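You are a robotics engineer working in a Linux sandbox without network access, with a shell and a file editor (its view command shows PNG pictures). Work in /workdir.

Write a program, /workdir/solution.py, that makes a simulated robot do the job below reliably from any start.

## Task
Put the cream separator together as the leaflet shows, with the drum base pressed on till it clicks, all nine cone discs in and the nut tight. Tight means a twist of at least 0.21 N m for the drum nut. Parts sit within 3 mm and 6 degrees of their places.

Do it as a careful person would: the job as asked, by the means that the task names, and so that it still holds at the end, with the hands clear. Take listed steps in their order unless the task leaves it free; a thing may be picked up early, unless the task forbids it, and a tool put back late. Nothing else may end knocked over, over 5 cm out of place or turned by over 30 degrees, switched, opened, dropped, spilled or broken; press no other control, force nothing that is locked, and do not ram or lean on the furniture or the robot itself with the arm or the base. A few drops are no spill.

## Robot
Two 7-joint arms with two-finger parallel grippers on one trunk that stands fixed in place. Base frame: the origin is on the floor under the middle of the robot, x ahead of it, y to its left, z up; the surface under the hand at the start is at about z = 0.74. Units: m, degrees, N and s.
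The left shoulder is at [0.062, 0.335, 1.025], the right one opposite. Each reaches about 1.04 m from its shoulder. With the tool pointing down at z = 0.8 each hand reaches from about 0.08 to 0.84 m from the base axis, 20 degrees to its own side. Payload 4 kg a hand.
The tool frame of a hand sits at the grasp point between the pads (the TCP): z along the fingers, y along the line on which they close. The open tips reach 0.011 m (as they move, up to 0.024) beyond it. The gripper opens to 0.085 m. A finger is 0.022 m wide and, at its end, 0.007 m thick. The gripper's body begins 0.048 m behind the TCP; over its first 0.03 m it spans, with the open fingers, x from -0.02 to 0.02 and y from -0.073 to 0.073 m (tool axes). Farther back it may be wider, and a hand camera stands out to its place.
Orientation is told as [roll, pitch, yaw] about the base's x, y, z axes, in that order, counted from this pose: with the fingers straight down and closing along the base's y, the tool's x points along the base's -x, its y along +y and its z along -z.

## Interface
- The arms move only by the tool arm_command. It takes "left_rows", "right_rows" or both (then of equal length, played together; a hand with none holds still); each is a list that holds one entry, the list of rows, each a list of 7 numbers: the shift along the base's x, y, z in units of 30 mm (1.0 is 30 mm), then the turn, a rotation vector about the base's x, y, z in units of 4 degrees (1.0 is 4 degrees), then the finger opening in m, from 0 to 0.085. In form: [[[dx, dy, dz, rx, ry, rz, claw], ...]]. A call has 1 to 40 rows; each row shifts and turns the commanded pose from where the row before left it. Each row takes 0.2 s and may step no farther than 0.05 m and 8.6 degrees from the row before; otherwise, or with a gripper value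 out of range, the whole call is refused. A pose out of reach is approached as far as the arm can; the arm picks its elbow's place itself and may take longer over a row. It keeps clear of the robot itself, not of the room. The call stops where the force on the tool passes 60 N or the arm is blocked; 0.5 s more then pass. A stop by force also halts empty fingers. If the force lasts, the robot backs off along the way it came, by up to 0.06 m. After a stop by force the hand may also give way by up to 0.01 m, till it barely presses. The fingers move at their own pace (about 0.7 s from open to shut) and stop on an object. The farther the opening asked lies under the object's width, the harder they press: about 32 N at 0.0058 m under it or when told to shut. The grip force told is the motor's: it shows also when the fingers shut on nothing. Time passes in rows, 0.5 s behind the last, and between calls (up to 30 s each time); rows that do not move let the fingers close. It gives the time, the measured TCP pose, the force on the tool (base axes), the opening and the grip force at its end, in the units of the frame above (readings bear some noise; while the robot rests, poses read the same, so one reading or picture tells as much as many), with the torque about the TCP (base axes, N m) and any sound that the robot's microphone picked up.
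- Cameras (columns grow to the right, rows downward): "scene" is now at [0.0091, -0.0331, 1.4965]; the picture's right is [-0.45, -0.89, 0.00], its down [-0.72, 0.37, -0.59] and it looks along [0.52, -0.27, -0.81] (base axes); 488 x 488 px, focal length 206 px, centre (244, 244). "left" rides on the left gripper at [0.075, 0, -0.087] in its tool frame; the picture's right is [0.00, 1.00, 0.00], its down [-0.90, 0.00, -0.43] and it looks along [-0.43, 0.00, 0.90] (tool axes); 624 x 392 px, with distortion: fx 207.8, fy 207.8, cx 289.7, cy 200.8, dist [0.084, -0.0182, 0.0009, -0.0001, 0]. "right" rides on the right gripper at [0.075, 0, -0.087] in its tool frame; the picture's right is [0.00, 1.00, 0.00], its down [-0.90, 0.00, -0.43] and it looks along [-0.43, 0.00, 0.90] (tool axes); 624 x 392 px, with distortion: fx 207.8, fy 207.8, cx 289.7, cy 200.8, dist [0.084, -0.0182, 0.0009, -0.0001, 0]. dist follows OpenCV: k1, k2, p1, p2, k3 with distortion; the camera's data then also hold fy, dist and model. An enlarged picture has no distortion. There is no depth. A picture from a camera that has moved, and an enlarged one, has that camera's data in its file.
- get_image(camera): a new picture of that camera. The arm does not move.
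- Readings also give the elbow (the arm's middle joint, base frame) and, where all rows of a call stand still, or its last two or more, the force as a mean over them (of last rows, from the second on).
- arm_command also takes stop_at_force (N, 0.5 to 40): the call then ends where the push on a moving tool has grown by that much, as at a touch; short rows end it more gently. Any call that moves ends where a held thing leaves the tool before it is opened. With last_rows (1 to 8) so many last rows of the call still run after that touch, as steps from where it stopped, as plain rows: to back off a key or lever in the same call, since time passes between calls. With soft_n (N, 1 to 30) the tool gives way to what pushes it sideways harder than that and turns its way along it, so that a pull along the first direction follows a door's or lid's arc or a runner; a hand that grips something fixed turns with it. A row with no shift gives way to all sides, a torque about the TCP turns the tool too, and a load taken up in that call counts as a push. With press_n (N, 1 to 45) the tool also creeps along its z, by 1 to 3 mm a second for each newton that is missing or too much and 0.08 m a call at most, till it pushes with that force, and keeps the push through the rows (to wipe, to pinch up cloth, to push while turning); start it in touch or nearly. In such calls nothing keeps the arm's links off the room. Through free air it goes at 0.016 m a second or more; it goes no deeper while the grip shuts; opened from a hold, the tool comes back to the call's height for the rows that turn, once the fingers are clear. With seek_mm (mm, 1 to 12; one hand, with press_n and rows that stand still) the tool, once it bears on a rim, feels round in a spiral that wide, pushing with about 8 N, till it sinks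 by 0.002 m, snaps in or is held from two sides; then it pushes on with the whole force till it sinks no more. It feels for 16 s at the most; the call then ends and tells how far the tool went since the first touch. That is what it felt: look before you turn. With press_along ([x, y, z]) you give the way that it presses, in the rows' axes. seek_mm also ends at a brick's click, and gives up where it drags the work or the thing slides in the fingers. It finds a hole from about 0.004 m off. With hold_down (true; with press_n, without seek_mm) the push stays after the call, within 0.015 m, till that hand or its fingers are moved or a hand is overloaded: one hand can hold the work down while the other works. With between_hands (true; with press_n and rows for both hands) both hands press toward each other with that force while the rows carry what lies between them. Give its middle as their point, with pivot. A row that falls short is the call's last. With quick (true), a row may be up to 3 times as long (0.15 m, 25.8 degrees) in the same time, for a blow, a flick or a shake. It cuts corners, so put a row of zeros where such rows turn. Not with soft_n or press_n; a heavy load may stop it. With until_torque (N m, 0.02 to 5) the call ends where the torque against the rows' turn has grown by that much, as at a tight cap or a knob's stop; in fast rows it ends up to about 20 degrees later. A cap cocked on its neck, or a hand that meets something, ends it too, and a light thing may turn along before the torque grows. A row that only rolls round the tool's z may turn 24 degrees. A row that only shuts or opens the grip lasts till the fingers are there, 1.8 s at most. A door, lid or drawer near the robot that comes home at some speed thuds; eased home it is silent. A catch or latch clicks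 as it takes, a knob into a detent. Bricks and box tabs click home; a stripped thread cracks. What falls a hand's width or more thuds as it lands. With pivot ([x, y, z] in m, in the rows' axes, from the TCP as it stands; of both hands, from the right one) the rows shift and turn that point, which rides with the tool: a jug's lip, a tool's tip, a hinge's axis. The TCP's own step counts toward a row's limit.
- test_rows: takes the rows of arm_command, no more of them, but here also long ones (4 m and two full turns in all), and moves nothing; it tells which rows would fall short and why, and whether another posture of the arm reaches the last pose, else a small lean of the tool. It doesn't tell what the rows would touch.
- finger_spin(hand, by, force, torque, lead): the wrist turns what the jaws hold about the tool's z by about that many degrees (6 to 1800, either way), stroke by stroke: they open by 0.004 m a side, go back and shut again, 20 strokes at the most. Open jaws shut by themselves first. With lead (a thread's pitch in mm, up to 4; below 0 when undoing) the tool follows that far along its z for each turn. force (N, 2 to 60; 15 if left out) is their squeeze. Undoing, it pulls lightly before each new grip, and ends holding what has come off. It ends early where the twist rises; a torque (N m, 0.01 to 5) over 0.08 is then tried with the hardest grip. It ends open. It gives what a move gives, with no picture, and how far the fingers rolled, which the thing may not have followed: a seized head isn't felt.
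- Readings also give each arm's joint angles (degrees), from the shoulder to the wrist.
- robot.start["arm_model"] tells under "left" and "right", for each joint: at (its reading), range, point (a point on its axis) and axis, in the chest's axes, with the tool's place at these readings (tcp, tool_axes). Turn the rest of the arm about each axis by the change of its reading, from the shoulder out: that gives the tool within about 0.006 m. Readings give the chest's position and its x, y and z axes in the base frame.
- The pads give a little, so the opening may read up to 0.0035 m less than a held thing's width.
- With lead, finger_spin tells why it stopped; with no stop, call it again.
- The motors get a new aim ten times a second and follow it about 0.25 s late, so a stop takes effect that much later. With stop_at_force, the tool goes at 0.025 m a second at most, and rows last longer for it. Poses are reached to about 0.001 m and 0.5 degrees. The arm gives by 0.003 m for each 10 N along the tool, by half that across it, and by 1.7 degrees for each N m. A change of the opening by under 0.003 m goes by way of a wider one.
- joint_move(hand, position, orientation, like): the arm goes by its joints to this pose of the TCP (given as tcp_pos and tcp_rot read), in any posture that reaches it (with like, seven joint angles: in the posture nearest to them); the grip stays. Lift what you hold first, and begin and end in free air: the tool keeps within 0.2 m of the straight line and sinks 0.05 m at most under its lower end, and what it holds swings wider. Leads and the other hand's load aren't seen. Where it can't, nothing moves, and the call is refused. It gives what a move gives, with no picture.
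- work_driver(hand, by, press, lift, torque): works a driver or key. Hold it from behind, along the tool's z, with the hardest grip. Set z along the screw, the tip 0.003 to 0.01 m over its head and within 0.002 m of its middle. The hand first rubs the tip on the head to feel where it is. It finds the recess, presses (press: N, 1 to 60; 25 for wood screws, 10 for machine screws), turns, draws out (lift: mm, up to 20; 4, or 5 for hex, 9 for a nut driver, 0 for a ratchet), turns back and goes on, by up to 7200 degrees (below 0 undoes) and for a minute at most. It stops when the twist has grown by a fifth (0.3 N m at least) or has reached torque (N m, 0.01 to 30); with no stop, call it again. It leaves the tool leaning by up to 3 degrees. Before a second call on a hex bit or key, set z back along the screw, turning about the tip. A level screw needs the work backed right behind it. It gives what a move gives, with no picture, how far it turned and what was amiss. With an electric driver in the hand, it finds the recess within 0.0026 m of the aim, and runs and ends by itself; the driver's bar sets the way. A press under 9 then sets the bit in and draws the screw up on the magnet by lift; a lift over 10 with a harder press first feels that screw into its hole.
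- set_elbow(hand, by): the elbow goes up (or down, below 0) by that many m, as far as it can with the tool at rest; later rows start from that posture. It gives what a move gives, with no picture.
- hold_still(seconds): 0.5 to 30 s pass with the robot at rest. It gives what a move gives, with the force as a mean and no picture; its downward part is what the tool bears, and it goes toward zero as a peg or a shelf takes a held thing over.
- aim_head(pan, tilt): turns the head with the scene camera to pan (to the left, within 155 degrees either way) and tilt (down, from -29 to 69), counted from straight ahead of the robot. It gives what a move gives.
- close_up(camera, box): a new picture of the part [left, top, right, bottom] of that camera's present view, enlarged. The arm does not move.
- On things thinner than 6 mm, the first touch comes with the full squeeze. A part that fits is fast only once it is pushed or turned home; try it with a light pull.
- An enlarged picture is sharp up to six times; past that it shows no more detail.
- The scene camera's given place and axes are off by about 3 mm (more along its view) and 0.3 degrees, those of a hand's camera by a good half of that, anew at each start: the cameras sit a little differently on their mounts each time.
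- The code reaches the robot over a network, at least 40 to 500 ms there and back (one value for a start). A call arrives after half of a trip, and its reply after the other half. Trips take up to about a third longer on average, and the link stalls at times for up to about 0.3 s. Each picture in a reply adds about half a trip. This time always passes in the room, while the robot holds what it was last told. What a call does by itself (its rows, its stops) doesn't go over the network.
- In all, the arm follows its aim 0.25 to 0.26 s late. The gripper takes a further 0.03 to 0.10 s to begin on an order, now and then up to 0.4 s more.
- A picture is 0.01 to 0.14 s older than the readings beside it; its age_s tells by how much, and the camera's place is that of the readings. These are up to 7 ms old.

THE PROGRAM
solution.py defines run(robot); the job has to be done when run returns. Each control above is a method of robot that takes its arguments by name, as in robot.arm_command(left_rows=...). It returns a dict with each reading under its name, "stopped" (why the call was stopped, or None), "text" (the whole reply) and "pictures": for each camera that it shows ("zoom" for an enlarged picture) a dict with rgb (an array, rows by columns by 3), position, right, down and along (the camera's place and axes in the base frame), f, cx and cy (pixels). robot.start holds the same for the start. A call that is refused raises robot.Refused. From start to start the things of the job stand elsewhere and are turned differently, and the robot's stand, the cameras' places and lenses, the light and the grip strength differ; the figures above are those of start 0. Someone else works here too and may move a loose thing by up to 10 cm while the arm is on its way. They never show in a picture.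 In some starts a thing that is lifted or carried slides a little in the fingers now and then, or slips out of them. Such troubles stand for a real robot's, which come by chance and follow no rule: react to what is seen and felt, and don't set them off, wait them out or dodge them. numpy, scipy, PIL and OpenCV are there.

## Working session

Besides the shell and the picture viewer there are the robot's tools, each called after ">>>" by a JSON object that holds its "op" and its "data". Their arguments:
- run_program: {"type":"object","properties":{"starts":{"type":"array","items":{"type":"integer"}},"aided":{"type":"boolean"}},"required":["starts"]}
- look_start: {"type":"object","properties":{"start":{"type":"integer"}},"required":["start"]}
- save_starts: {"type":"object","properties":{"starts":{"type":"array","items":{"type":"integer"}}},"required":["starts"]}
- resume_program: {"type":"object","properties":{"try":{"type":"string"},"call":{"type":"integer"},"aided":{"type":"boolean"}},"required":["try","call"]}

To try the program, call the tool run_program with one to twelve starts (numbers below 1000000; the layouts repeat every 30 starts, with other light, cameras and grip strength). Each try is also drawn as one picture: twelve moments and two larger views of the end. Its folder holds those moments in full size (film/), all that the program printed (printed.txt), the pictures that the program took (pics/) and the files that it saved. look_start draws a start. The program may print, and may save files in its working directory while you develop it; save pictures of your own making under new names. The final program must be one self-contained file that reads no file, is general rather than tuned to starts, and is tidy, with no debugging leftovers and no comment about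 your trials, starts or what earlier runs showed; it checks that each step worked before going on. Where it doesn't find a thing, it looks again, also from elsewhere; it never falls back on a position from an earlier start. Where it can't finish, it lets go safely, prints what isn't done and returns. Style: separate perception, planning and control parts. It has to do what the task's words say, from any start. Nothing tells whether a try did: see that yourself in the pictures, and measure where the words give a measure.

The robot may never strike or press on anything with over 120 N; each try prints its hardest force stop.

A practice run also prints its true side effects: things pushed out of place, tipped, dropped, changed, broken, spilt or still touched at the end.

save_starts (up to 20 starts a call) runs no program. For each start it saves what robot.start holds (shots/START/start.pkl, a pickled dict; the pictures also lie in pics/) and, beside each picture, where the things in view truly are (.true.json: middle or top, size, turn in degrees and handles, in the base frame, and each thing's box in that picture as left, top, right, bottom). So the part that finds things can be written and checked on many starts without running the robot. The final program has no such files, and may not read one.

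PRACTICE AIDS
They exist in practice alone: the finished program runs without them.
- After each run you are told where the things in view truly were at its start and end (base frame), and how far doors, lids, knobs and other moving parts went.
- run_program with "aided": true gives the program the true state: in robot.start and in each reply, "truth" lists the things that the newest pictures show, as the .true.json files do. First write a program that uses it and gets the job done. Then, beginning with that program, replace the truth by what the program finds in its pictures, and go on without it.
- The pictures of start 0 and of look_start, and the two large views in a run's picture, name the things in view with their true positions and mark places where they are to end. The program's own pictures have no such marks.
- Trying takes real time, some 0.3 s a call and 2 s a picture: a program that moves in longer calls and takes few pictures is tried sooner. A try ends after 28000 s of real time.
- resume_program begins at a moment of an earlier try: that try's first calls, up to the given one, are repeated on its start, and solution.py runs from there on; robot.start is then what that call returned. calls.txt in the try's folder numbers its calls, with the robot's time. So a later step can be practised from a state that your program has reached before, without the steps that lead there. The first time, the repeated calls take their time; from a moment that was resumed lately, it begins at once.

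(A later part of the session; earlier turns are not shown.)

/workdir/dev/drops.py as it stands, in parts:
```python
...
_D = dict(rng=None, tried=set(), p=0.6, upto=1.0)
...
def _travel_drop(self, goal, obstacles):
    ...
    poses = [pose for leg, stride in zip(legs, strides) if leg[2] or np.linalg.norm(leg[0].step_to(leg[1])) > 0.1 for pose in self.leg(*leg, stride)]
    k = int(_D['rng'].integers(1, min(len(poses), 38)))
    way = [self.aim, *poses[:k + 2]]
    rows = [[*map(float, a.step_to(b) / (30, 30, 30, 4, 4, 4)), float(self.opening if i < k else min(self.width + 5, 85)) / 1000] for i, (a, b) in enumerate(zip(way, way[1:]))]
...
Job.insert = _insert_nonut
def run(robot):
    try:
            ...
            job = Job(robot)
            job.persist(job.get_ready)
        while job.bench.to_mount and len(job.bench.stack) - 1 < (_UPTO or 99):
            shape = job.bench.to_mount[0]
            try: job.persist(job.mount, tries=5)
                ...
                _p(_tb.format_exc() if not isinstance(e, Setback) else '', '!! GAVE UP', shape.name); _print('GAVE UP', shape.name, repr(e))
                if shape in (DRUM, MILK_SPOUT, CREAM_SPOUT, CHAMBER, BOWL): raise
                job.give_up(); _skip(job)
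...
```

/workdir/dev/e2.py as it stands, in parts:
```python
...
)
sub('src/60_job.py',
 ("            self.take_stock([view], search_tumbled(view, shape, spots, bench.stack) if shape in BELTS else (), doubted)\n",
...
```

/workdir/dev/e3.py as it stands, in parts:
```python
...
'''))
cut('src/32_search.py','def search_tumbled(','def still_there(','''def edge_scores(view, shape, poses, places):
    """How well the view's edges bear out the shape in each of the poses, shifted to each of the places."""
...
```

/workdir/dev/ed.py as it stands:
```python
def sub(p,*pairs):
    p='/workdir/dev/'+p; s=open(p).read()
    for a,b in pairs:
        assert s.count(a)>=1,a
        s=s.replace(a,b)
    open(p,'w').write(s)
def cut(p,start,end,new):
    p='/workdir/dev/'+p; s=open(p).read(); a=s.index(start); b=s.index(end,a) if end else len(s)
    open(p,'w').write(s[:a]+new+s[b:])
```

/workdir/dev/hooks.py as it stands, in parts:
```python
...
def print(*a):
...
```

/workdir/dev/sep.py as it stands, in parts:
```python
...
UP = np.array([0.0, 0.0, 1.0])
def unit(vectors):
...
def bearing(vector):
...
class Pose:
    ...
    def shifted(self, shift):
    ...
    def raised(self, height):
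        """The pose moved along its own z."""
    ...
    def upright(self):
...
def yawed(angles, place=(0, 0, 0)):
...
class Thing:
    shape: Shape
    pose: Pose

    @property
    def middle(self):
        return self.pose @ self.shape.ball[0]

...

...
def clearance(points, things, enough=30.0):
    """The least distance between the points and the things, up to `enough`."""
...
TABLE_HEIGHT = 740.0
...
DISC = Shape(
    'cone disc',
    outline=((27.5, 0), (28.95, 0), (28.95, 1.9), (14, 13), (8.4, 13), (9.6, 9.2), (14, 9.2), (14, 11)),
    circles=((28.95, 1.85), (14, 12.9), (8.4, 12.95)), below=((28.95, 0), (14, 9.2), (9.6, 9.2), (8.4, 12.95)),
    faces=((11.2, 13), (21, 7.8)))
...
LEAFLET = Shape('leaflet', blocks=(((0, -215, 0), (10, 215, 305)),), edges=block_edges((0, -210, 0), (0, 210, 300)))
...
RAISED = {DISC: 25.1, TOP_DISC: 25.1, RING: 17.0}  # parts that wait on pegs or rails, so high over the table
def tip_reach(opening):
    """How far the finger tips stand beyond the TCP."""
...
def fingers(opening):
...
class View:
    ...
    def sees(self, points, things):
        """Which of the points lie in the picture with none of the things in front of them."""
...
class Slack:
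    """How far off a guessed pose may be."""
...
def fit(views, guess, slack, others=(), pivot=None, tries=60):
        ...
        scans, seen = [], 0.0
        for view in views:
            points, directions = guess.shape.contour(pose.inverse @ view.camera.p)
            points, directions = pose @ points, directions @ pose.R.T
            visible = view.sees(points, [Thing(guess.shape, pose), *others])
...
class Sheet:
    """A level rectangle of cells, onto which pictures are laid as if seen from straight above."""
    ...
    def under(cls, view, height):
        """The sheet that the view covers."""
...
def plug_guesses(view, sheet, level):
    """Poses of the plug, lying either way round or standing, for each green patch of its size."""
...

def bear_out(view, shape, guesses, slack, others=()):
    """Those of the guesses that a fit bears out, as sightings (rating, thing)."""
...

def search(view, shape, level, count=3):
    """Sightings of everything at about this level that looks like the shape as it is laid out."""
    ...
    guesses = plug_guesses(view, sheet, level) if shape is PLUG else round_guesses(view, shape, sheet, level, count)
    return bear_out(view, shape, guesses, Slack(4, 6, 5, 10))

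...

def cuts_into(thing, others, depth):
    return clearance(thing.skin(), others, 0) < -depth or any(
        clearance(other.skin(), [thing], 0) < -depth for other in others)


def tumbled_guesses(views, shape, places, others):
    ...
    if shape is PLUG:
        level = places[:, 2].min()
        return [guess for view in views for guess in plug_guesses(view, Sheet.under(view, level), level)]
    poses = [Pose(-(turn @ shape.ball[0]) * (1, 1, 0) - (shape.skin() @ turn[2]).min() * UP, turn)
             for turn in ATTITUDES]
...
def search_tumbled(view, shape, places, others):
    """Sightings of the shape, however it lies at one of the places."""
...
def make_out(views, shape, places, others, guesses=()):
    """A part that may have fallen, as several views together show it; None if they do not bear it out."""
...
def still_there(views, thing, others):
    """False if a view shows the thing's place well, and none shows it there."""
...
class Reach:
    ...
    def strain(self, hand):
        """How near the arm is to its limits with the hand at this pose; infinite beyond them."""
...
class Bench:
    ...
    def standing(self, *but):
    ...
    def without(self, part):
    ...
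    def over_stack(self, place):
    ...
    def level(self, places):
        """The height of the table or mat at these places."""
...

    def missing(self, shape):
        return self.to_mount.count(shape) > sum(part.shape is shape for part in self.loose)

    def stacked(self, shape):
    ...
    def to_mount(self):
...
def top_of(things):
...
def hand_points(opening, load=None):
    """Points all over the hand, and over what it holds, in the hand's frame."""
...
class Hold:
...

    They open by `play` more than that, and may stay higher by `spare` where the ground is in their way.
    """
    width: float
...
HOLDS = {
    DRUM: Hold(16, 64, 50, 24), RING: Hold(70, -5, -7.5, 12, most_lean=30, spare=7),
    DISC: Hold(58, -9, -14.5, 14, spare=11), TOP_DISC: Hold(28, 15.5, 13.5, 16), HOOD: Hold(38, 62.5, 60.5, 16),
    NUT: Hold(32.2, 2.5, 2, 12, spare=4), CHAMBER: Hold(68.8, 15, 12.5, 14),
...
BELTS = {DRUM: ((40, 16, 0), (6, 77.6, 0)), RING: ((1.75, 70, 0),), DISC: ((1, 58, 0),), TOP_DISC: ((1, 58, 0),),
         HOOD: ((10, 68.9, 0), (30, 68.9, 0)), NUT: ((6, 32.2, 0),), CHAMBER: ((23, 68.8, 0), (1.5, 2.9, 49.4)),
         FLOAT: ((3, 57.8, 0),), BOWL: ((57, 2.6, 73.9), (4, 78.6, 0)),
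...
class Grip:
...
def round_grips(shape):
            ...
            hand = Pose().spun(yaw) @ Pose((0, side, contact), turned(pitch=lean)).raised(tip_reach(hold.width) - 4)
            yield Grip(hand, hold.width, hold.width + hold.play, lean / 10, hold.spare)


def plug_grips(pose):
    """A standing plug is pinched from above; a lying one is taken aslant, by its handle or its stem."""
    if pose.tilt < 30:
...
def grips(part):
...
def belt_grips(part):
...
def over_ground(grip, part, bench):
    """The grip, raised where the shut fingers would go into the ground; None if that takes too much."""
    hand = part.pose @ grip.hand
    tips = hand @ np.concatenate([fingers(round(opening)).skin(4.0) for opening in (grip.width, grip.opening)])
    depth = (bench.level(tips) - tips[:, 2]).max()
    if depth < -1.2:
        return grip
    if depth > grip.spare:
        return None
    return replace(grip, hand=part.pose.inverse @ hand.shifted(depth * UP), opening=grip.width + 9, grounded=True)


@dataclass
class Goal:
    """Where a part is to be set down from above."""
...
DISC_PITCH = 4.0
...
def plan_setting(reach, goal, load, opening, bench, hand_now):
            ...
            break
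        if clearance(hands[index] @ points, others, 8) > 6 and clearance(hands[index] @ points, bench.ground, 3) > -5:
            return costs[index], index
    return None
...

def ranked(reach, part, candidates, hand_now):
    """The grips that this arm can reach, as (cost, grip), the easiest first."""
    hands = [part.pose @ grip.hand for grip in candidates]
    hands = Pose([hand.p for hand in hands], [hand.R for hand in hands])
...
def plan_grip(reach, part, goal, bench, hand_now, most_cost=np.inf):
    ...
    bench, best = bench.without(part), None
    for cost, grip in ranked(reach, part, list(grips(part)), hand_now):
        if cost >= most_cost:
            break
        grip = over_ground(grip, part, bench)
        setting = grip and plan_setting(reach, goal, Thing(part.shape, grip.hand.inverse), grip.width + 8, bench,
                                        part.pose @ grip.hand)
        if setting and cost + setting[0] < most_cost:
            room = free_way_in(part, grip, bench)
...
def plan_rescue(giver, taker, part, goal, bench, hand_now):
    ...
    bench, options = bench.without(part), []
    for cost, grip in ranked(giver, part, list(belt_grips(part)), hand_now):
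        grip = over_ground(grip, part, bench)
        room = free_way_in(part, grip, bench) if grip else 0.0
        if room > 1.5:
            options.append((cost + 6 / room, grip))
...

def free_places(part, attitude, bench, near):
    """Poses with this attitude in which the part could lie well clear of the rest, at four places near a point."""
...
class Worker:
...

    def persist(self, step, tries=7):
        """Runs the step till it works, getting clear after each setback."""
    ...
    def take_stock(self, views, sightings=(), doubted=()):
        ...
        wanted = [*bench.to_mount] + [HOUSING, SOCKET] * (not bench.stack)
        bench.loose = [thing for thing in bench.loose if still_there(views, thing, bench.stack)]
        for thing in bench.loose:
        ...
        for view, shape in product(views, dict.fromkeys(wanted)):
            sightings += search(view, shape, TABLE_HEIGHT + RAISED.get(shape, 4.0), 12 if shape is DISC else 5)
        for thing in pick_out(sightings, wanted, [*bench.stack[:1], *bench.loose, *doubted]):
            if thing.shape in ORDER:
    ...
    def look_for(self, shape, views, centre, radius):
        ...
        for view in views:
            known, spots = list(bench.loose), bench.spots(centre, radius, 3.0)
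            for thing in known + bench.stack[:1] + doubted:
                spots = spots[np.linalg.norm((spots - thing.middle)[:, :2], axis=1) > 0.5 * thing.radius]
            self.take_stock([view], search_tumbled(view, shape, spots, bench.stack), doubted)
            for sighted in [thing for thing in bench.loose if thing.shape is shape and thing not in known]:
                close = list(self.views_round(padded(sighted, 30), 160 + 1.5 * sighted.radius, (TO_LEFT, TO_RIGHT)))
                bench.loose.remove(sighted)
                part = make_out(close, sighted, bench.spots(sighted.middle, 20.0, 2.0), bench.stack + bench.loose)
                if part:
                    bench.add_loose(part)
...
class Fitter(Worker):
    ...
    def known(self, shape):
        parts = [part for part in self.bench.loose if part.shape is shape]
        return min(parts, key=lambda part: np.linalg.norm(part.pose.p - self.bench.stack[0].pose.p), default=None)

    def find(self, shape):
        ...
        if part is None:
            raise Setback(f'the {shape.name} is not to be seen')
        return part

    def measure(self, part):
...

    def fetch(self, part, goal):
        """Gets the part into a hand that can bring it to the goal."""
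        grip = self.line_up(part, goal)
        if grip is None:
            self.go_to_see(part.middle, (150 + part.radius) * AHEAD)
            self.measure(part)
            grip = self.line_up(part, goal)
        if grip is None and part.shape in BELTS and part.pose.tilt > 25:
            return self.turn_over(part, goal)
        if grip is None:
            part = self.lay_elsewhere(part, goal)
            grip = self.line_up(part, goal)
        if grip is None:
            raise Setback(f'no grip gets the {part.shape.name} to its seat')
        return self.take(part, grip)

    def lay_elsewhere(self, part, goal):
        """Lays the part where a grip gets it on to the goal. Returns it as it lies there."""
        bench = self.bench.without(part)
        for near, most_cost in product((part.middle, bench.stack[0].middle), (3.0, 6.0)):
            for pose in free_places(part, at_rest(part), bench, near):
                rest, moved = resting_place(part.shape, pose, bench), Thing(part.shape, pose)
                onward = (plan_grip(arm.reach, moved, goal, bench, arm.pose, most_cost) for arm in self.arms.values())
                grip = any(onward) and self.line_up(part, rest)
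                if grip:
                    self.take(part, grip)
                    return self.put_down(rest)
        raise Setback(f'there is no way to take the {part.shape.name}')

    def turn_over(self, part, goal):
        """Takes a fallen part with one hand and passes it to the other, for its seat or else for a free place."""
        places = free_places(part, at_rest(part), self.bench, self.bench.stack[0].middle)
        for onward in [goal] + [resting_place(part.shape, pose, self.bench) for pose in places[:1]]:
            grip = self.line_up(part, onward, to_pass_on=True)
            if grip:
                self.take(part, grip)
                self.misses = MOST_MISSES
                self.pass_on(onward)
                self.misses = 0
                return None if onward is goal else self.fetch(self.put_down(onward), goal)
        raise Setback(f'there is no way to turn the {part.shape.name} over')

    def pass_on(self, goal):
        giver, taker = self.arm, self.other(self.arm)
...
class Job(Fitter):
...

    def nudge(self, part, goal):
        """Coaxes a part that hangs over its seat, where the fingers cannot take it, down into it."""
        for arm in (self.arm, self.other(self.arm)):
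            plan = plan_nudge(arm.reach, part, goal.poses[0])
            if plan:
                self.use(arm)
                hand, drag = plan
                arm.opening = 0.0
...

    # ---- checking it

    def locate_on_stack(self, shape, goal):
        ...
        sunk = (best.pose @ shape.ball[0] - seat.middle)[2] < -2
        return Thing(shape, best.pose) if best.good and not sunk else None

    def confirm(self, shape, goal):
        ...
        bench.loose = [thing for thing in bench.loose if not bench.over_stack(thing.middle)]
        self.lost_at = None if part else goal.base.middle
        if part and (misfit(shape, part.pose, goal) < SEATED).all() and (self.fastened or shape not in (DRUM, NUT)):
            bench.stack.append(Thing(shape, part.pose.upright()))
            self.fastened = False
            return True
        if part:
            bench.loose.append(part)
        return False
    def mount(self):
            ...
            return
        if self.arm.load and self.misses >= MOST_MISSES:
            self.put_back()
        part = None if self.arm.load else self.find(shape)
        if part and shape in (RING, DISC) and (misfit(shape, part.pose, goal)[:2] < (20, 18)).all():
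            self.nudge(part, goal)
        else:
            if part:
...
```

```bash
cd /workdir/dev; cat > e4.py <<'E'
from ed import *
sub('src/10_geometry.py',
 ('''    shape: Shape
    pose: Pose

    @property
    def middle''','''    shape: Shape
    pose: Pose
    attempts: int = 0  # how often it has been gone for

    @property
    def middle'''))
sub('src/32_search.py',
 ('''def cuts_into(thing, others, depth):
    return clearance(thing.skin(), others, 0) < -depth or any(
        clearance(other.skin(), [thing], 0) < -depth for other in others)
''','''def cuts_into(thing, others, depth):
    """Whether the thing would reach so deep into one of the others, or be that very one."""
    return any(min(clearance(thing.skin(), [other], 0), clearance(other.skin(), [thing], 0)) < -depth
               or other.shape is thing.shape and np.linalg.norm(other.middle - thing.middle) < 2.8 for other in others)
'''),
 ('''        level = places[:, 2].min()
        return [guess for view in views for guess in plug_guesses(view, Sheet.under(view, level), level)]
''','''        levels = np.arange(places[:, 2].min(), places[:, 2].max() + 1, 15)
        return [guess for view, level in product(views, levels)
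                for guess in plug_guesses(view, Sheet.under(view, level), level)
                if not cuts_into(Thing(shape, guess), others, 5)]
'''))
sub('src/40_planning.py',
 ('''    def missing(self, shape):''','''    def spots_on_stack(self):
        """Points all through the space in which a part may come to lie on the stack."""
        centre, top = self.stack[0].pose.p, top_of(self.stack)
        places = Sheet([centre - 63, centre + 63], 3.5).places.reshape(-1, 2)
        places = places[np.linalg.norm(places - centre[:2], axis=1) < 63]
        return np.concatenate([np.insert(places, 2, height, axis=1) for height in np.arange(top - 92, top, 3.5)])

    @property
    def hiders(self):
        """The big things behind which others may be hidden."""
        return self.stack + [thing for thing in self.fixtures if thing.shape is LEAFLET]

    def missing(self, shape):'''),
 ('''    They open by `play` more than that, and may stay higher by `spare` where the ground is in their way.
''','''    They open by `play` more than that, and may stay higher by `spare` where something is in their way.
'''),
 ('most_lean=30, spare=7)','most_lean=30, spare=5.2)'),('spare=11)','spare=9.2)'),
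 ('''            yield Grip(hand, hold.width, hold.width + hold.play, lean / 10, hold.spare)
''','''            yield Grip(hand, hold.width, hold.width + hold.play, lean / 10, hold.spare)
            if hold.tips < 0:
                rise = -hold.tips - 3
                yield Grip(hand.shifted(rise * UP), hold.width, hold.width + 7, lean / 10 + 3, hold.spare - rise)
'''),
 ('''    hand = part.pose @ grip.hand
    tips = hand @ np.concatenate([fingers(round(opening)).skin(4.0) for opening in (grip.width, grip.opening)])
    depth = (bench.level(tips) - tips[:, 2]).max()
    if depth < -1.2:
        return grip
    if depth > grip.spare:
        return None
    return replace(grip, hand=part.pose.inverse @ hand.shifted(depth * UP), opening=grip.width + 9, grounded=True)
''','''    hand = part.pose @ grip.hand
    if hand.p[2] > TABLE_HEIGHT + 45 and hand.tilt < 45:
        return grip
    tips = hand @ np.concatenate([fingers(round(opening)).skin(4.0) for opening in (grip.width, grip.opening)])
    depth = (bench.level(tips) - tips[:, 2]).max()
    if depth < -1.2:
        return grip
    if depth > grip.spare + 2.2:
        return None
    return replace(grip, hand=part.pose.inverse @ hand.shifted(depth * UP), opening=min(grip.opening, grip.width + 9),
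                   cost=grip.cost + 2 * max(depth - grip.spare, 0), grounded=True)
'''),
 ('''        if clearance(hands[index] @ points, others, 8) > 6 and clearance(hands[index] @ points, bench.ground, 3) > -5:
''','''        if (clearance(hands[index] @ points, others, 8) > 6
                and clearance(hands[index].raised(11) @ points, bench.ground, 3) > -5):
'''),
 ('''def ranked(reach, part, candidates, hand_now):
    """The grips that this arm can reach, as (cost, grip), the easiest first."""
''','''def ranked(reach, part, candidates, bench, hand_now):
    """The grips that this arm can reach over the ground, as (cost, grip), the easiest first."""
    candidates = list(filter(None, (over_ground(grip, part, bench) for grip in candidates)))
    if not candidates:
        return []
'''),
 ('''ranked(reach, part, list(grips(part)), hand_now):
        if cost >= most_cost:
            break
        grip = over_ground(grip, part, bench)
        setting = grip and plan_setting(reach, goal, Thing(part.shape, grip.hand.inverse), grip.width + 8, bench,
                                        part.pose @ grip.hand)
''','''ranked(reach, part, grips(part), bench, hand_now):
        if cost >= most_cost:
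            break
        load = Thing(part.shape, grip.hand.inverse)
        setting = plan_setting(reach, goal, load, grip.width + 8, bench, part.pose @ grip.hand)
'''),
 ('''ranked(giver, part, list(belt_grips(part)), hand_now):
        grip = over_ground(grip, part, bench)
        room = free_way_in(part, grip, bench) if grip else 0.0
''','''ranked(giver, part, belt_grips(part), bench, hand_now):
        room = free_way_in(part, grip, bench)
'''),
 ('''def free_places(part''','''def plan_shove(reach, part, bench):
    """Where shut fingers touch a part that no grip can take, and their way on from there; or None."""
    others, skin = bench.standing(part), part.skin(4.0)
    prop = min(others, key=lambda thing: thing.distance(skin).min())
    away = unit((part.middle - prop.pose.p) * (1, 1, 0))
    for point in skin[np.argsort(-skin @ (UP + away))[:80:4]]:
        drop = np.clip(point[2] - bench.level(point) - 4, 0, 20)
        for hand in (yawed(bearing(away) + yaw, point + 4 * away + tip_reach(0) * UP) for yaw in (0, 180, 20, 160)):
            way = 32 * away - drop * UP
            points = np.concatenate([hand.shifted(share * way) @ hand_points(0) for share in (0, 0.25, 0.5, 1)])
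            if reach.strain(hand) < 1.5 and clearance(points, others, 3) > 1:
                return hand, way
    return None


def free_places(part'''))
sub('src/60_job.py',
 ("still_there(views, thing, bench.stack)]","still_there(views, thing, bench.hiders)]"),
 ("""            sightings += search(view, shape, TABLE_HEIGHT + RAISED.get(shape, 4.0), 12 if shape is DISC else 5)
""","""            level = TABLE_HEIGHT + RAISED.get(shape, 4.0)
            sightings += search(view, shape, level, 12 if shape is DISC else 5, bench.hiders)
"""),
 ("""            known, spots = list(bench.loose), bench.spots(centre, radius, 3.0)
""","""            known, spots = list(bench.loose), bench.spots(centre, radius, 3.0)
            spots = spots[view.sees(spots + 10 * UP, bench.hiders[len(bench.stack):])]
"""),
 ("search_tumbled(view, shape, spots, bench.stack), doubted)","search_tumbled(view, shape, spots, bench.hiders), doubted)"),
 ("""                part = make_out(close, sighted, bench.spots(sighted.middle, 20.0, 2.0), bench.stack + bench.loose)
""","""                spots = bench.spots(sighted.middle, 20.0, 2.0)
                part = make_out(close, shape, spots, bench.hiders + bench.loose, [sighted.pose])
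"""),
 ("""        for view in views:
            view.hiders += bench.fixtures
""",""),
 ("""        parts = [part for part in self.bench.loose if part.shape is shape]
        return min(parts, key=lambda part: np.linalg.norm(part.pose.p - self.bench.stack[0].pose.p), default=None)
""",'''        """The part of this shape to go for: one that lies on the stack, else the nearest of the least tried."""
        def rank(part):
            distance = np.linalg.norm(part.pose.p - self.bench.stack[0].pose.p)
            return not self.bench.over_stack(part.middle), part.attempts // 2, distance

        return min((part for part in self.bench.loose if part.shape is shape), key=rank, default=None)
'''),
 ("""            raise Setback(f'the {shape.name} is not to be seen')
        return part
""","""            raise Setback(f'the {shape.name} is not to be seen', self.bench.stack[0].middle)
        part.attempts += 1
        return part
"""))
sub('src/32_search.py',
 ("def search(view, shape, level, count=3):","def search(view, shape, level, count, others):"),
 ("Slack(4, 6, 5, 10))","Slack(4, 6, 5, 10), others)"),
 ("def bear_out(view, shape, guesses, slack, others=()):","def bear_out(view, shape, guesses, slack, others):"))
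cut('src/60_job.py','    def fetch(self, part, goal):','    def pass_on(self, goal):','''    def fetch(self, part, goal):
        """Gets the part into a hand that can bring it to the goal."""
        grip = self.line_up(part, goal)
        if grip is None:
            self.go_to_see(part.middle, (150 + part.radius) * AHEAD)
            self.measure(part)
            grip = self.line_up(part, goal)
        if grip:
            self.take(part, grip)
        elif not (self.lay_elsewhere(part, goal) or self.turn_over(part, goal)):
            self.shove(part)
            raise Setback(f'the {part.shape.name} had to be pushed free', part.middle)

    def lay_elsewhere(self, part, goal):
        """Lays the part where a grip gets it on to the goal, and takes it from there. Returns whether it could."""
        bench = self.bench.without(part)
        if not any(free_way_in(part, grip, bench) > 1.5 for arm in self.arms.values()
                   for _, grip in ranked(arm.reach, part, grips(part), bench, arm.pose)):
            return False
        for near, most_cost in product((part.middle, bench.stack[0].middle), (3.0, 6.0)):
            for pose in free_places(part, at_rest(part), bench, near):
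                rest, moved = resting_place(part.shape, pose, bench), Thing(part.shape, pose)
                onward = (plan_grip(arm.reach, moved, goal, bench, arm.pose, most_cost) for arm in self.arms.values())
                grip = any(onward) and self.line_up(part, rest)
                if grip:
                    self.take(part, grip)
                    self.take_anew(self.put_down(rest), goal)
                    return True
        return False

    def take_anew(self, part, goal):
        grip = self.line_up(part, goal)
        if grip is None:
            raise Setback(f'no grip gets the {part.shape.name} to its seat')
        self.take(part, grip)

    def turn_over(self, part, goal):
        """Takes a fallen part with one hand and passes it to the other. Returns whether it could."""
        places = free_places(part, at_rest(part), self.bench, self.bench.stack[0].middle)
        for onward in [goal] + [resting_place(part.shape, pose, self.bench) for pose in places[:1]]:
            grip = part.shape in BELTS and self.line_up(part, onward, to_pass_on=True)
            if grip:
                self.take(part, grip)
                self.misses = MOST_MISSES
                self.pass_on(onward)
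                self.misses = 0
                if onward is not goal:
                    self.take_anew(self.put_down(onward), goal)
                return True
        return False

    def touch(self, part, planner):
        """Sets shut fingers on the part as the planner says. Returns the way that they are to go on."""
        for arm in (self.arm, self.other(self.arm)):
            plan = planner(arm.reach)
            if plan:
                self.use(arm)
                hand, way = plan
                arm.opening = 0.0
                self.travel(hand.shifted((top_of(self.bench.stack) + 20 - top_of([part])) * UP))
                arm.feel(hand.shifted(6 * UP), 4.0, stride=5.0)
                if not arm.feel(hand.shifted(-8 * UP), 2.5, stride=1.5):
                    self.bench.loose.remove(part)
                    raise Setback(f'the fingers did not feel the {part.shape.name}', part.middle)
                return way
        raise Setback(f'the {part.shape.name} is out of reach')

    def shove(self, part):
        """Pushes a part away from what it leans on."""
        way = self.touch(part, lambda reach: plan_shove(reach, part, self.bench))
        self.bench.loose.remove(part)
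        self.lost_at = part.middle
        self.arm.feel(self.arm.aim.shifted(way), 8.0, stride=2.0)

''')
cut('src/60_job.py','    def nudge(self, part, goal):','    # ---- checking it','''    def nudge(self, part, goal):
        """Coaxes a part that hangs over its seat, where the fingers cannot take it, down into it."""
        drag = self.touch(part, lambda reach: plan_nudge(reach, part, goal.poses[0]))
        self.arm.press(3.0, drag)
        self.rise()

''')
sub('src/60_job.py',
 ('''        return Thing(shape, best.pose) if best.good and not sunk else None
''','''        if best.match > 0.7 and best.good and not sunk:
            return Thing(shape, best.pose)
        around = np.concatenate([padded(thing, 40) for thing in (seat, self.bench.stack[0])])
        views = list(self.views_round(around[around[:, 2] > seat.middle[2] - 40], 250))
        return make_out(views, shape, self.bench.spots_on_stack(), self.bench.stack, [best.pose] * (not sunk))
'''),
 ('''        self.lost_at = None if part else goal.base.middle
''','''        self.lost_at = None if part else goal.base.middle
        if part and shape is DISC and bench.to_mount.count(DISC) > 1 + len(bench.waiting(DISC)):
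            lower = part.pose.shifted(-DISC_PITCH * UP)
            if (misfit(shape, lower, goal) < (2.2, 1.2, 2.0, 1.0)).all():  # a missing disc was nested in this one
                bench.stack.append(Thing(shape, lower.upright()))
                goal = seat_for(shape, bench)
'''),
 ('''        if self.arm.load and self.misses >= MOST_MISSES:
            self.put_back()
''','''        if self.arm.load and self.misses >= MOST_MISSES:
            self.put_back()
            if self.confirm(shape, goal):
                return
            self.lost_at = None
'''),
 ("return min((part for part in self.bench.loose if part.shape is shape), key=rank, default=None)","return min(self.bench.waiting(shape), key=rank, default=None)"),
 ("for sighted in [thing for thing in bench.loose if thing.shape is shape and thing not in known]:","for sighted in [thing for thing in bench.waiting(shape) if thing not in known]:"),
 ("def persist(self, step, tries=7):","def persist(self, step, tries=12):"),
)
sub('src/40_planning.py',('''    def missing(self, shape):
        return self.to_mount.count(shape) > sum(part.shape is shape for part in self.loose)
''','''    def waiting(self, shape):
        return [part for part in self.loose if part.shape is shape]
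'''))
E
python3 e4.py; python3 build.py; grep -n "missing(" src/*.py; python3 t4.py | cut -c1-60,180-; awk 'length>120' sep.py
```

```text
drum base right 0.06 0.13s [349.5 -91.2 828.7] [array([349.5lease 0.0
sealing ring right 1.98 0.41s [373.2 298.7 769.4] [array([37se 39.0
cone disc right 0.42 0.22s [547.  126.3 771.6] [array([547. 28.0
cone disc left 0.48 0.26s [543.4 305.1 776.3] [array([543.4,.0
drum hood right 0.04 0.13s [354.   29.8 833.5] [array([354. se 0.0
drum nut right 0.09 0.08s [ 653.9 -127.8  770.8] [array([ 65)] release 0.0
milk spout right 1.1 0.42s [ 404.5 -333.8  793.5] [array([ 4 release 0.0
float chamber right 0.41 0.44s [ 616.9 -596.5  777.8] [array54.9])] release 0.0
float right 0.03 0.12s [475.4  27.3 789. ] [array([475.4,  2
bowl right 0.06 0.17s [ 646.7 -329.9  822.9] [array([ 646.7,elease 0.0
```

```bash
cd /workdir/dev; cat > e5.py <<'E'
from ed import *
sub('src/60_job.py',("part.attempts // 2, distance","part.attempts, distance"),
 ("hand.shifted((top_of(self.bench.stack) + 20 - top_of([part])) * UP)","hand.shifted((top_of([part, *self.bench.stack]) + 20 - top_of([part])) * UP)"),
 ("""        elif not (self.lay_elsewhere(part, goal) or self.turn_over(part, goal)):
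            self.shove(part)
            raise Setback(f'the {part.shape.name} had to be pushed free', part.middle)
""","""        elif not (self.lay_elsewhere(part, goal) or self.turn_over(part, goal)):
            if part.pose.tilt > 8 or self.bench.over_stack(part.middle):
                self.shove(part)
            raise Setback(f'no grip would take the {part.shape.name}')
"""))
sub('drops.py',
 ("    k = int(_D['rng'].integers(1, min(len(poses), 38)))\n","""    k = int(_D['rng'].integers(1, len(poses)))
    if _D.get('zone'):
        d = [np.linalg.norm(((q @ self.load.pose).p - job.bench.stack[0].pose.p)[:2]) for q in poses]
        ks = [i for i in range(1, len(poses) - 1) if 8 < d[i] < 62] or [len(poses) - 3]
        k = int(_D['rng'].choice(ks))
    if k > 36:
        self.play(poses[:k - 20]); poses = poses[k - 20:]; k = 20
"""),
 ("            job.persist(job.get_ready)\n","            job.persist(job.get_ready)\n            _setup(job)\n"),
 ("tries=5","tries=7"),
 ("if shape in (DRUM, MILK_SPOUT, CREAM_SPOUT, CHAMBER, BOWL): raise","if shape in (DRUM, MILK_SPOUT, CREAM_SPOUT, CHAMBER, BOWL) or _D.get('zone'): raise"),
 ("def run(robot):","""def _only(job, shapes):
    global ORDER
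    ORDER = tuple(shapes)
    keep = []
    for t in sorted(job.bench.loose, key=lambda t: np.linalg.norm(t.pose.p - job.bench.stack[0].pose.p)):
        (keep if ORDER.count(t.shape) > sum(k.shape is t.shape for k in keep) else job.bench.fixtures).append(t)
    job.bench.loose = keep
def _setup(job): pass
def run(robot):"""))
E
python3 e5.py; for s in 12 13 14 15 16 17 18 19; do python3 -c "
import json;t=json.load(open('/workdir/shots/$s/pics/000_scene.true.json'))['things'];print($s,[x['middle'] for x in t if x['name']=='separator base'])"; done
```

```text
Traceback (most recent call last):
  File "<string>", line 2, in <module>
    import json;t=json.load(open('/workdir/shots/12/pics/000_scene.true.json'))['things'];print(12,[x['middle'] for x in t if x['name']=='separator base'])
                                                                                                    ~^^^^^^^^^^
KeyError: 'middle'
Traceback (most recent call last):
  File "<string>", line 2, in <module>
    import json;t=json.load(open('/workdir/shots/13/pics/000_scene.true.json'))['things'];print(13,[x['middle'] for x in t if x['name']=='separator base'])
                                                                                                    ~^^^^^^^^^^
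KeyError: 'middle'
Traceback (most recent call last):
  File "<string>", line 2, in <module>
    import json;t=json.load(open('/workdir/shots/14/pics/000_scene.true.json'))['things'];print(14,[x['middle'] for x in t if x['name']=='separator base'])
                                                                                                    ~^^^^^^^^^^
KeyError: 'middle'
Traceback (most recent call last):
  File "<string>", line 2, in <module>
    import json;t=json.load(open('/workdir/shots/15/pics/000_scene.true.json'))['things'];print(15,[x['middle'] for x in t if x['name']=='separator base'])
                                                                                                    ~^^^^^^^^^^
KeyError: 'middle'
Traceback (most recent call last):
  File "<string>", line 2, in <module>
    import json;t=json.load(open('/workdir/shots/16/pics/000_scene.true.json'))['things'];print(16,[x['middle'] for x in t if x['name']=='separator base'])
                                                                                                    ~^^^^^^^^^^
KeyError: 'middle'
Traceback (most recent call last):
  File "<string>", line 2, in <module>
    import json;t=json.load(open('/workdir/shots/17/pics/000_scene.true.json'))['things'];print(17,[x['middle'] for x in t if x['name']=='separator base'])
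                                                                                                    ~^^^^^^^^^^
KeyError: 'middle'
Traceback (most recent call last):
  File "<string>", line 2, in <module>
    import json;t=json.load(open('/workdir/shots/18/pics/000_scene.true.json'))['things'];print(18,[x['middle'] for x in t if x['name']=='separator base'])
                                                                                                    ~^^^^^^^^^^
KeyError: 'middle'
Traceback (most recent call last):
  File "<string>", line 2, in <module>
    import json;t=json.load(open('/workdir/shots/19/pics/000_scene.true.json'))['things'];print(19,[x['middle'] for x in t if x['name']=='separator base'])
                                                                                                    ~^^^^^^^^^^
KeyError: 'middle'
```

```bash
cd /workdir/dev; for s in 12 13 14 15 16 17 18 19; do python3 -c "
import json;t=json.load(open('/workdir/shots/$s/pics/000_scene.true.json'))['things'];print($s,[list(x.values())[1] for x in t if x['name']=='separator base'])"; done
```

```text
12 [[0.414, -0.177, 0.794]]
13 [[0.489, -0.082, 0.794]]
14 [[0.458, -0.28, 0.794]]
15 [[0.467, -0.292, 0.794]]
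16 [[0.552, -0.182, 0.794]]
17 [[0.506, -0.071, 0.794]]
18 [[0.497, -0.275, 0.794]]
19 [[0.502, -0.132, 0.794]]
```

```bash
cd /workdir/dev; cat > z1.py <<'E'
def _setup(job):
    _D.update(zone=True, p=1.0)
    if job.bench.stack[0].pose.p[1] > -120:
        _only(job, (MILK_SPOUT, CREAM_SPOUT, CHAMBER, FLOAT, BOWL, PLUG))
    else:
        _D['p'] = 0.75
        _only(job, (DRUM, RING, *[DISC] * 9, TOP_DISC, HOOD))
E
python3 build.py dev drops.py z1.py
```

```text
(no output)
```

>>> {"op": "run_program", "data": {"starts": [12,13]}}

```text
start 12: the program ran to its end; ended at 801 s after 250 calls; force stops 0; side effects: none; picture: runs/022_start12/film.png
truly, at the start (base frame, m): separator base middle [0.414, -0.177, 0.794], turned 6.0 degrees; sealing ring middle [0.364, 0.225, 0.759], turned -90.0 degrees; cone disc middle [0.449, 0.225, 0.771], turned -90.0 degrees; cone disc middle [0.449, 0.137, 0.771], turned -90.0 degrees; cone disc middle [0.449, 0.049, 0.771], turned -90.0 degrees; cone disc middle [0.535, 0.225, 0.771], turned -90.0 degrees; cone disc middle [0.535, 0.137, 0.771], turned -90.0 degrees; cone disc middle [0.535, 0.049, 0.771], turned -90.0 degrees; cone disc middle [0.62, 0.225, 0.771], turned -90.0 degrees; cone disc middle [0.62, 0.137, 0.771], turned -90.0 degrees; cone disc middle [0.62, 0.049, 0.771], turned -90.0 degrees; top disc middle [0.62, -0.039, 0.779], turned -90.0 degrees; drum hood middle [0.344, 0.076, 0.785], turned 140.0 degrees; milk spout middle [0.381, -0.39, 0.764], turned -3.0 degrees; cream spout middle [0.351, -0.597, 0.764], turned 72.0 degrees; float chamber middle [0.655, -0.631, 0.765], turned -122.0 degrees
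truly, at the end (base frame, m): separator base middle [0.414, -0.177, 0.794], turned 6.0 degrees; sealing ring middle [0.415, -0.176, 0.808], turned -91.0 degrees; cone disc middle [0.449, 0.225, 0.771], turned -90.0 degrees; cone disc middle [0.449, 0.137, 0.771], turned -90.0 degrees; cone disc middle [0.42, -0.159, 0.834], turned 108.0 degrees; cone disc middle [0.535, 0.225, 0.771], turned -90.0 degrees; cone disc middle [0.535, 0.137, 0.771], turned -90.0 degrees; cone disc middle [0.513, 0.024, 0.76], turned -9.0 degrees; cone disc middle [0.62, 0.225, 0.771], turned -90.0 degrees; cone disc middle [0.62, 0.137, 0.771], turned -90.0 degrees; cone disc middle [0.62, 0.049, 0.771], turned -90.0 degrees; top disc middle [0.62, -0.039, 0.779], turned -90.0 degrees; drum hood middle [0.344, 0.076, 0.785], turned 140.0 degrees; cream spout middle [0.351, -0.597, 0.764], turned 72.0 degrees; float chamber middle [0.655, -0.631, 0.765], turned -122.0 degrees; milk float middle [0.737, 0.085, 0.752], turned -137.0 degrees
Setback: the drum base left the fingers.
Setback: the left arm did not get there: out of reach.
Setback: the cone disc left the fingers.
Setback: the cone disc does not go in.
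Setback: the cone disc does not go in.
Setback: the fingers did not feel the cone disc.
Setback: the cone disc does not go in.
Setback: the cone disc has shifted in the fingers.
Setback: the cone disc left the fingers.
GAVE UP cone disc Setback('the cone disc left the fingers')
FAILED Setback('the cone disc left the fingers')

start 13: the program ran to its end; ended at 547 s after 162 calls; force stops 0; side effects: none; picture: runs/022_start13/film.png
truly, at the start (base frame, m): separator base middle [0.489, -0.082, 0.794], turned -98.0 degrees; sealing ring middle [0.364, 0.325, 0.759], turned -90.0 degrees; cone disc middle [0.449, 0.325, 0.771], turned -90.0 degrees; cone disc middle [0.449, 0.237, 0.771], turned -90.0 degrees; cone disc middle [0.449, 0.149, 0.771], turned -90.0 degrees; cone disc middle [0.534, 0.325, 0.771], turned -90.0 degrees; cone disc middle [0.535, 0.237, 0.771], turned -90.0 degrees; cone disc middle [0.535, 0.149, 0.771], turned -90.0 degrees; cone disc middle [0.62, 0.325, 0.771], turned -90.0 degrees; cone disc middle [0.62, 0.237, 0.771], turned -90.0 degrees; cone disc middle [0.62, 0.149, 0.771], turned -90.0 degrees; top disc middle [0.62, 0.061, 0.779], turned -90.0 degrees; drum hood middle [0.364, 0.149, 0.785], turned -90.0 degrees; milk spout middle [0.401, -0.264, 0.764], turned 113.0 degrees; cream spout middle [0.423, -0.531, 0.764], turned -64.0 degrees; float chamber middle [0.621, -0.442, 0.766], turned -126.0 degrees
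truly, at the end (base frame, m): separator base middle [0.489, -0.082, 0.794], turned -98.0 degrees; sealing ring middle [0.364, 0.325, 0.759], turned -90.0 degrees; cone disc middle [0.449, 0.325, 0.771], turned -90.0 degrees; cone disc middle [0.449, 0.237, 0.771], turned -90.0 degrees; cone disc middle [0.449, 0.149, 0.771], turned -90.0 degrees; cone disc middle [0.534, 0.325, 0.771], turned -90.0 degrees; cone disc middle [0.535, 0.237, 0.771], turned -90.0 degrees; cone disc middle [0.535, 0.149, 0.771], turned -90.0 degrees; cone disc middle [0.62, 0.325, 0.771], turned -90.0 degrees; cone disc middle [0.62, 0.237, 0.771], turned -90.0 degrees; cone disc middle [0.62, 0.149, 0.771], turned -90.0 degrees; top disc middle [0.62, 0.061, 0.779], turned -90.0 degrees; drum hood middle [0.364, 0.149, 0.785], turned -90.0 degrees; milk spout middle [0.477, -0.061, 0.859], turned -149.0 degrees; cream spout middle [0.472, -0.097, 0.885], turned -49.0 degrees; float chamber middle [0.545, -0.185, 0.775], turned 171.0 degrees
Setback: the milk spout left the fingers.
Setback: the cream spout left the fingers.
Setback: the float chamber left the fingers.
Setback: no grip would take the float chamber.
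Setback: no grip would take the float chamber.
Setback: the float chamber is out of reach.
Setback: the float chamber is out of reach.
Setback: the float chamber is out of reach.
Setback: the float chamber is out of reach.
GAVE UP float chamber Setback('the float chamber is out of reach')
FAILED Setback('the float chamber is out of reach')
```

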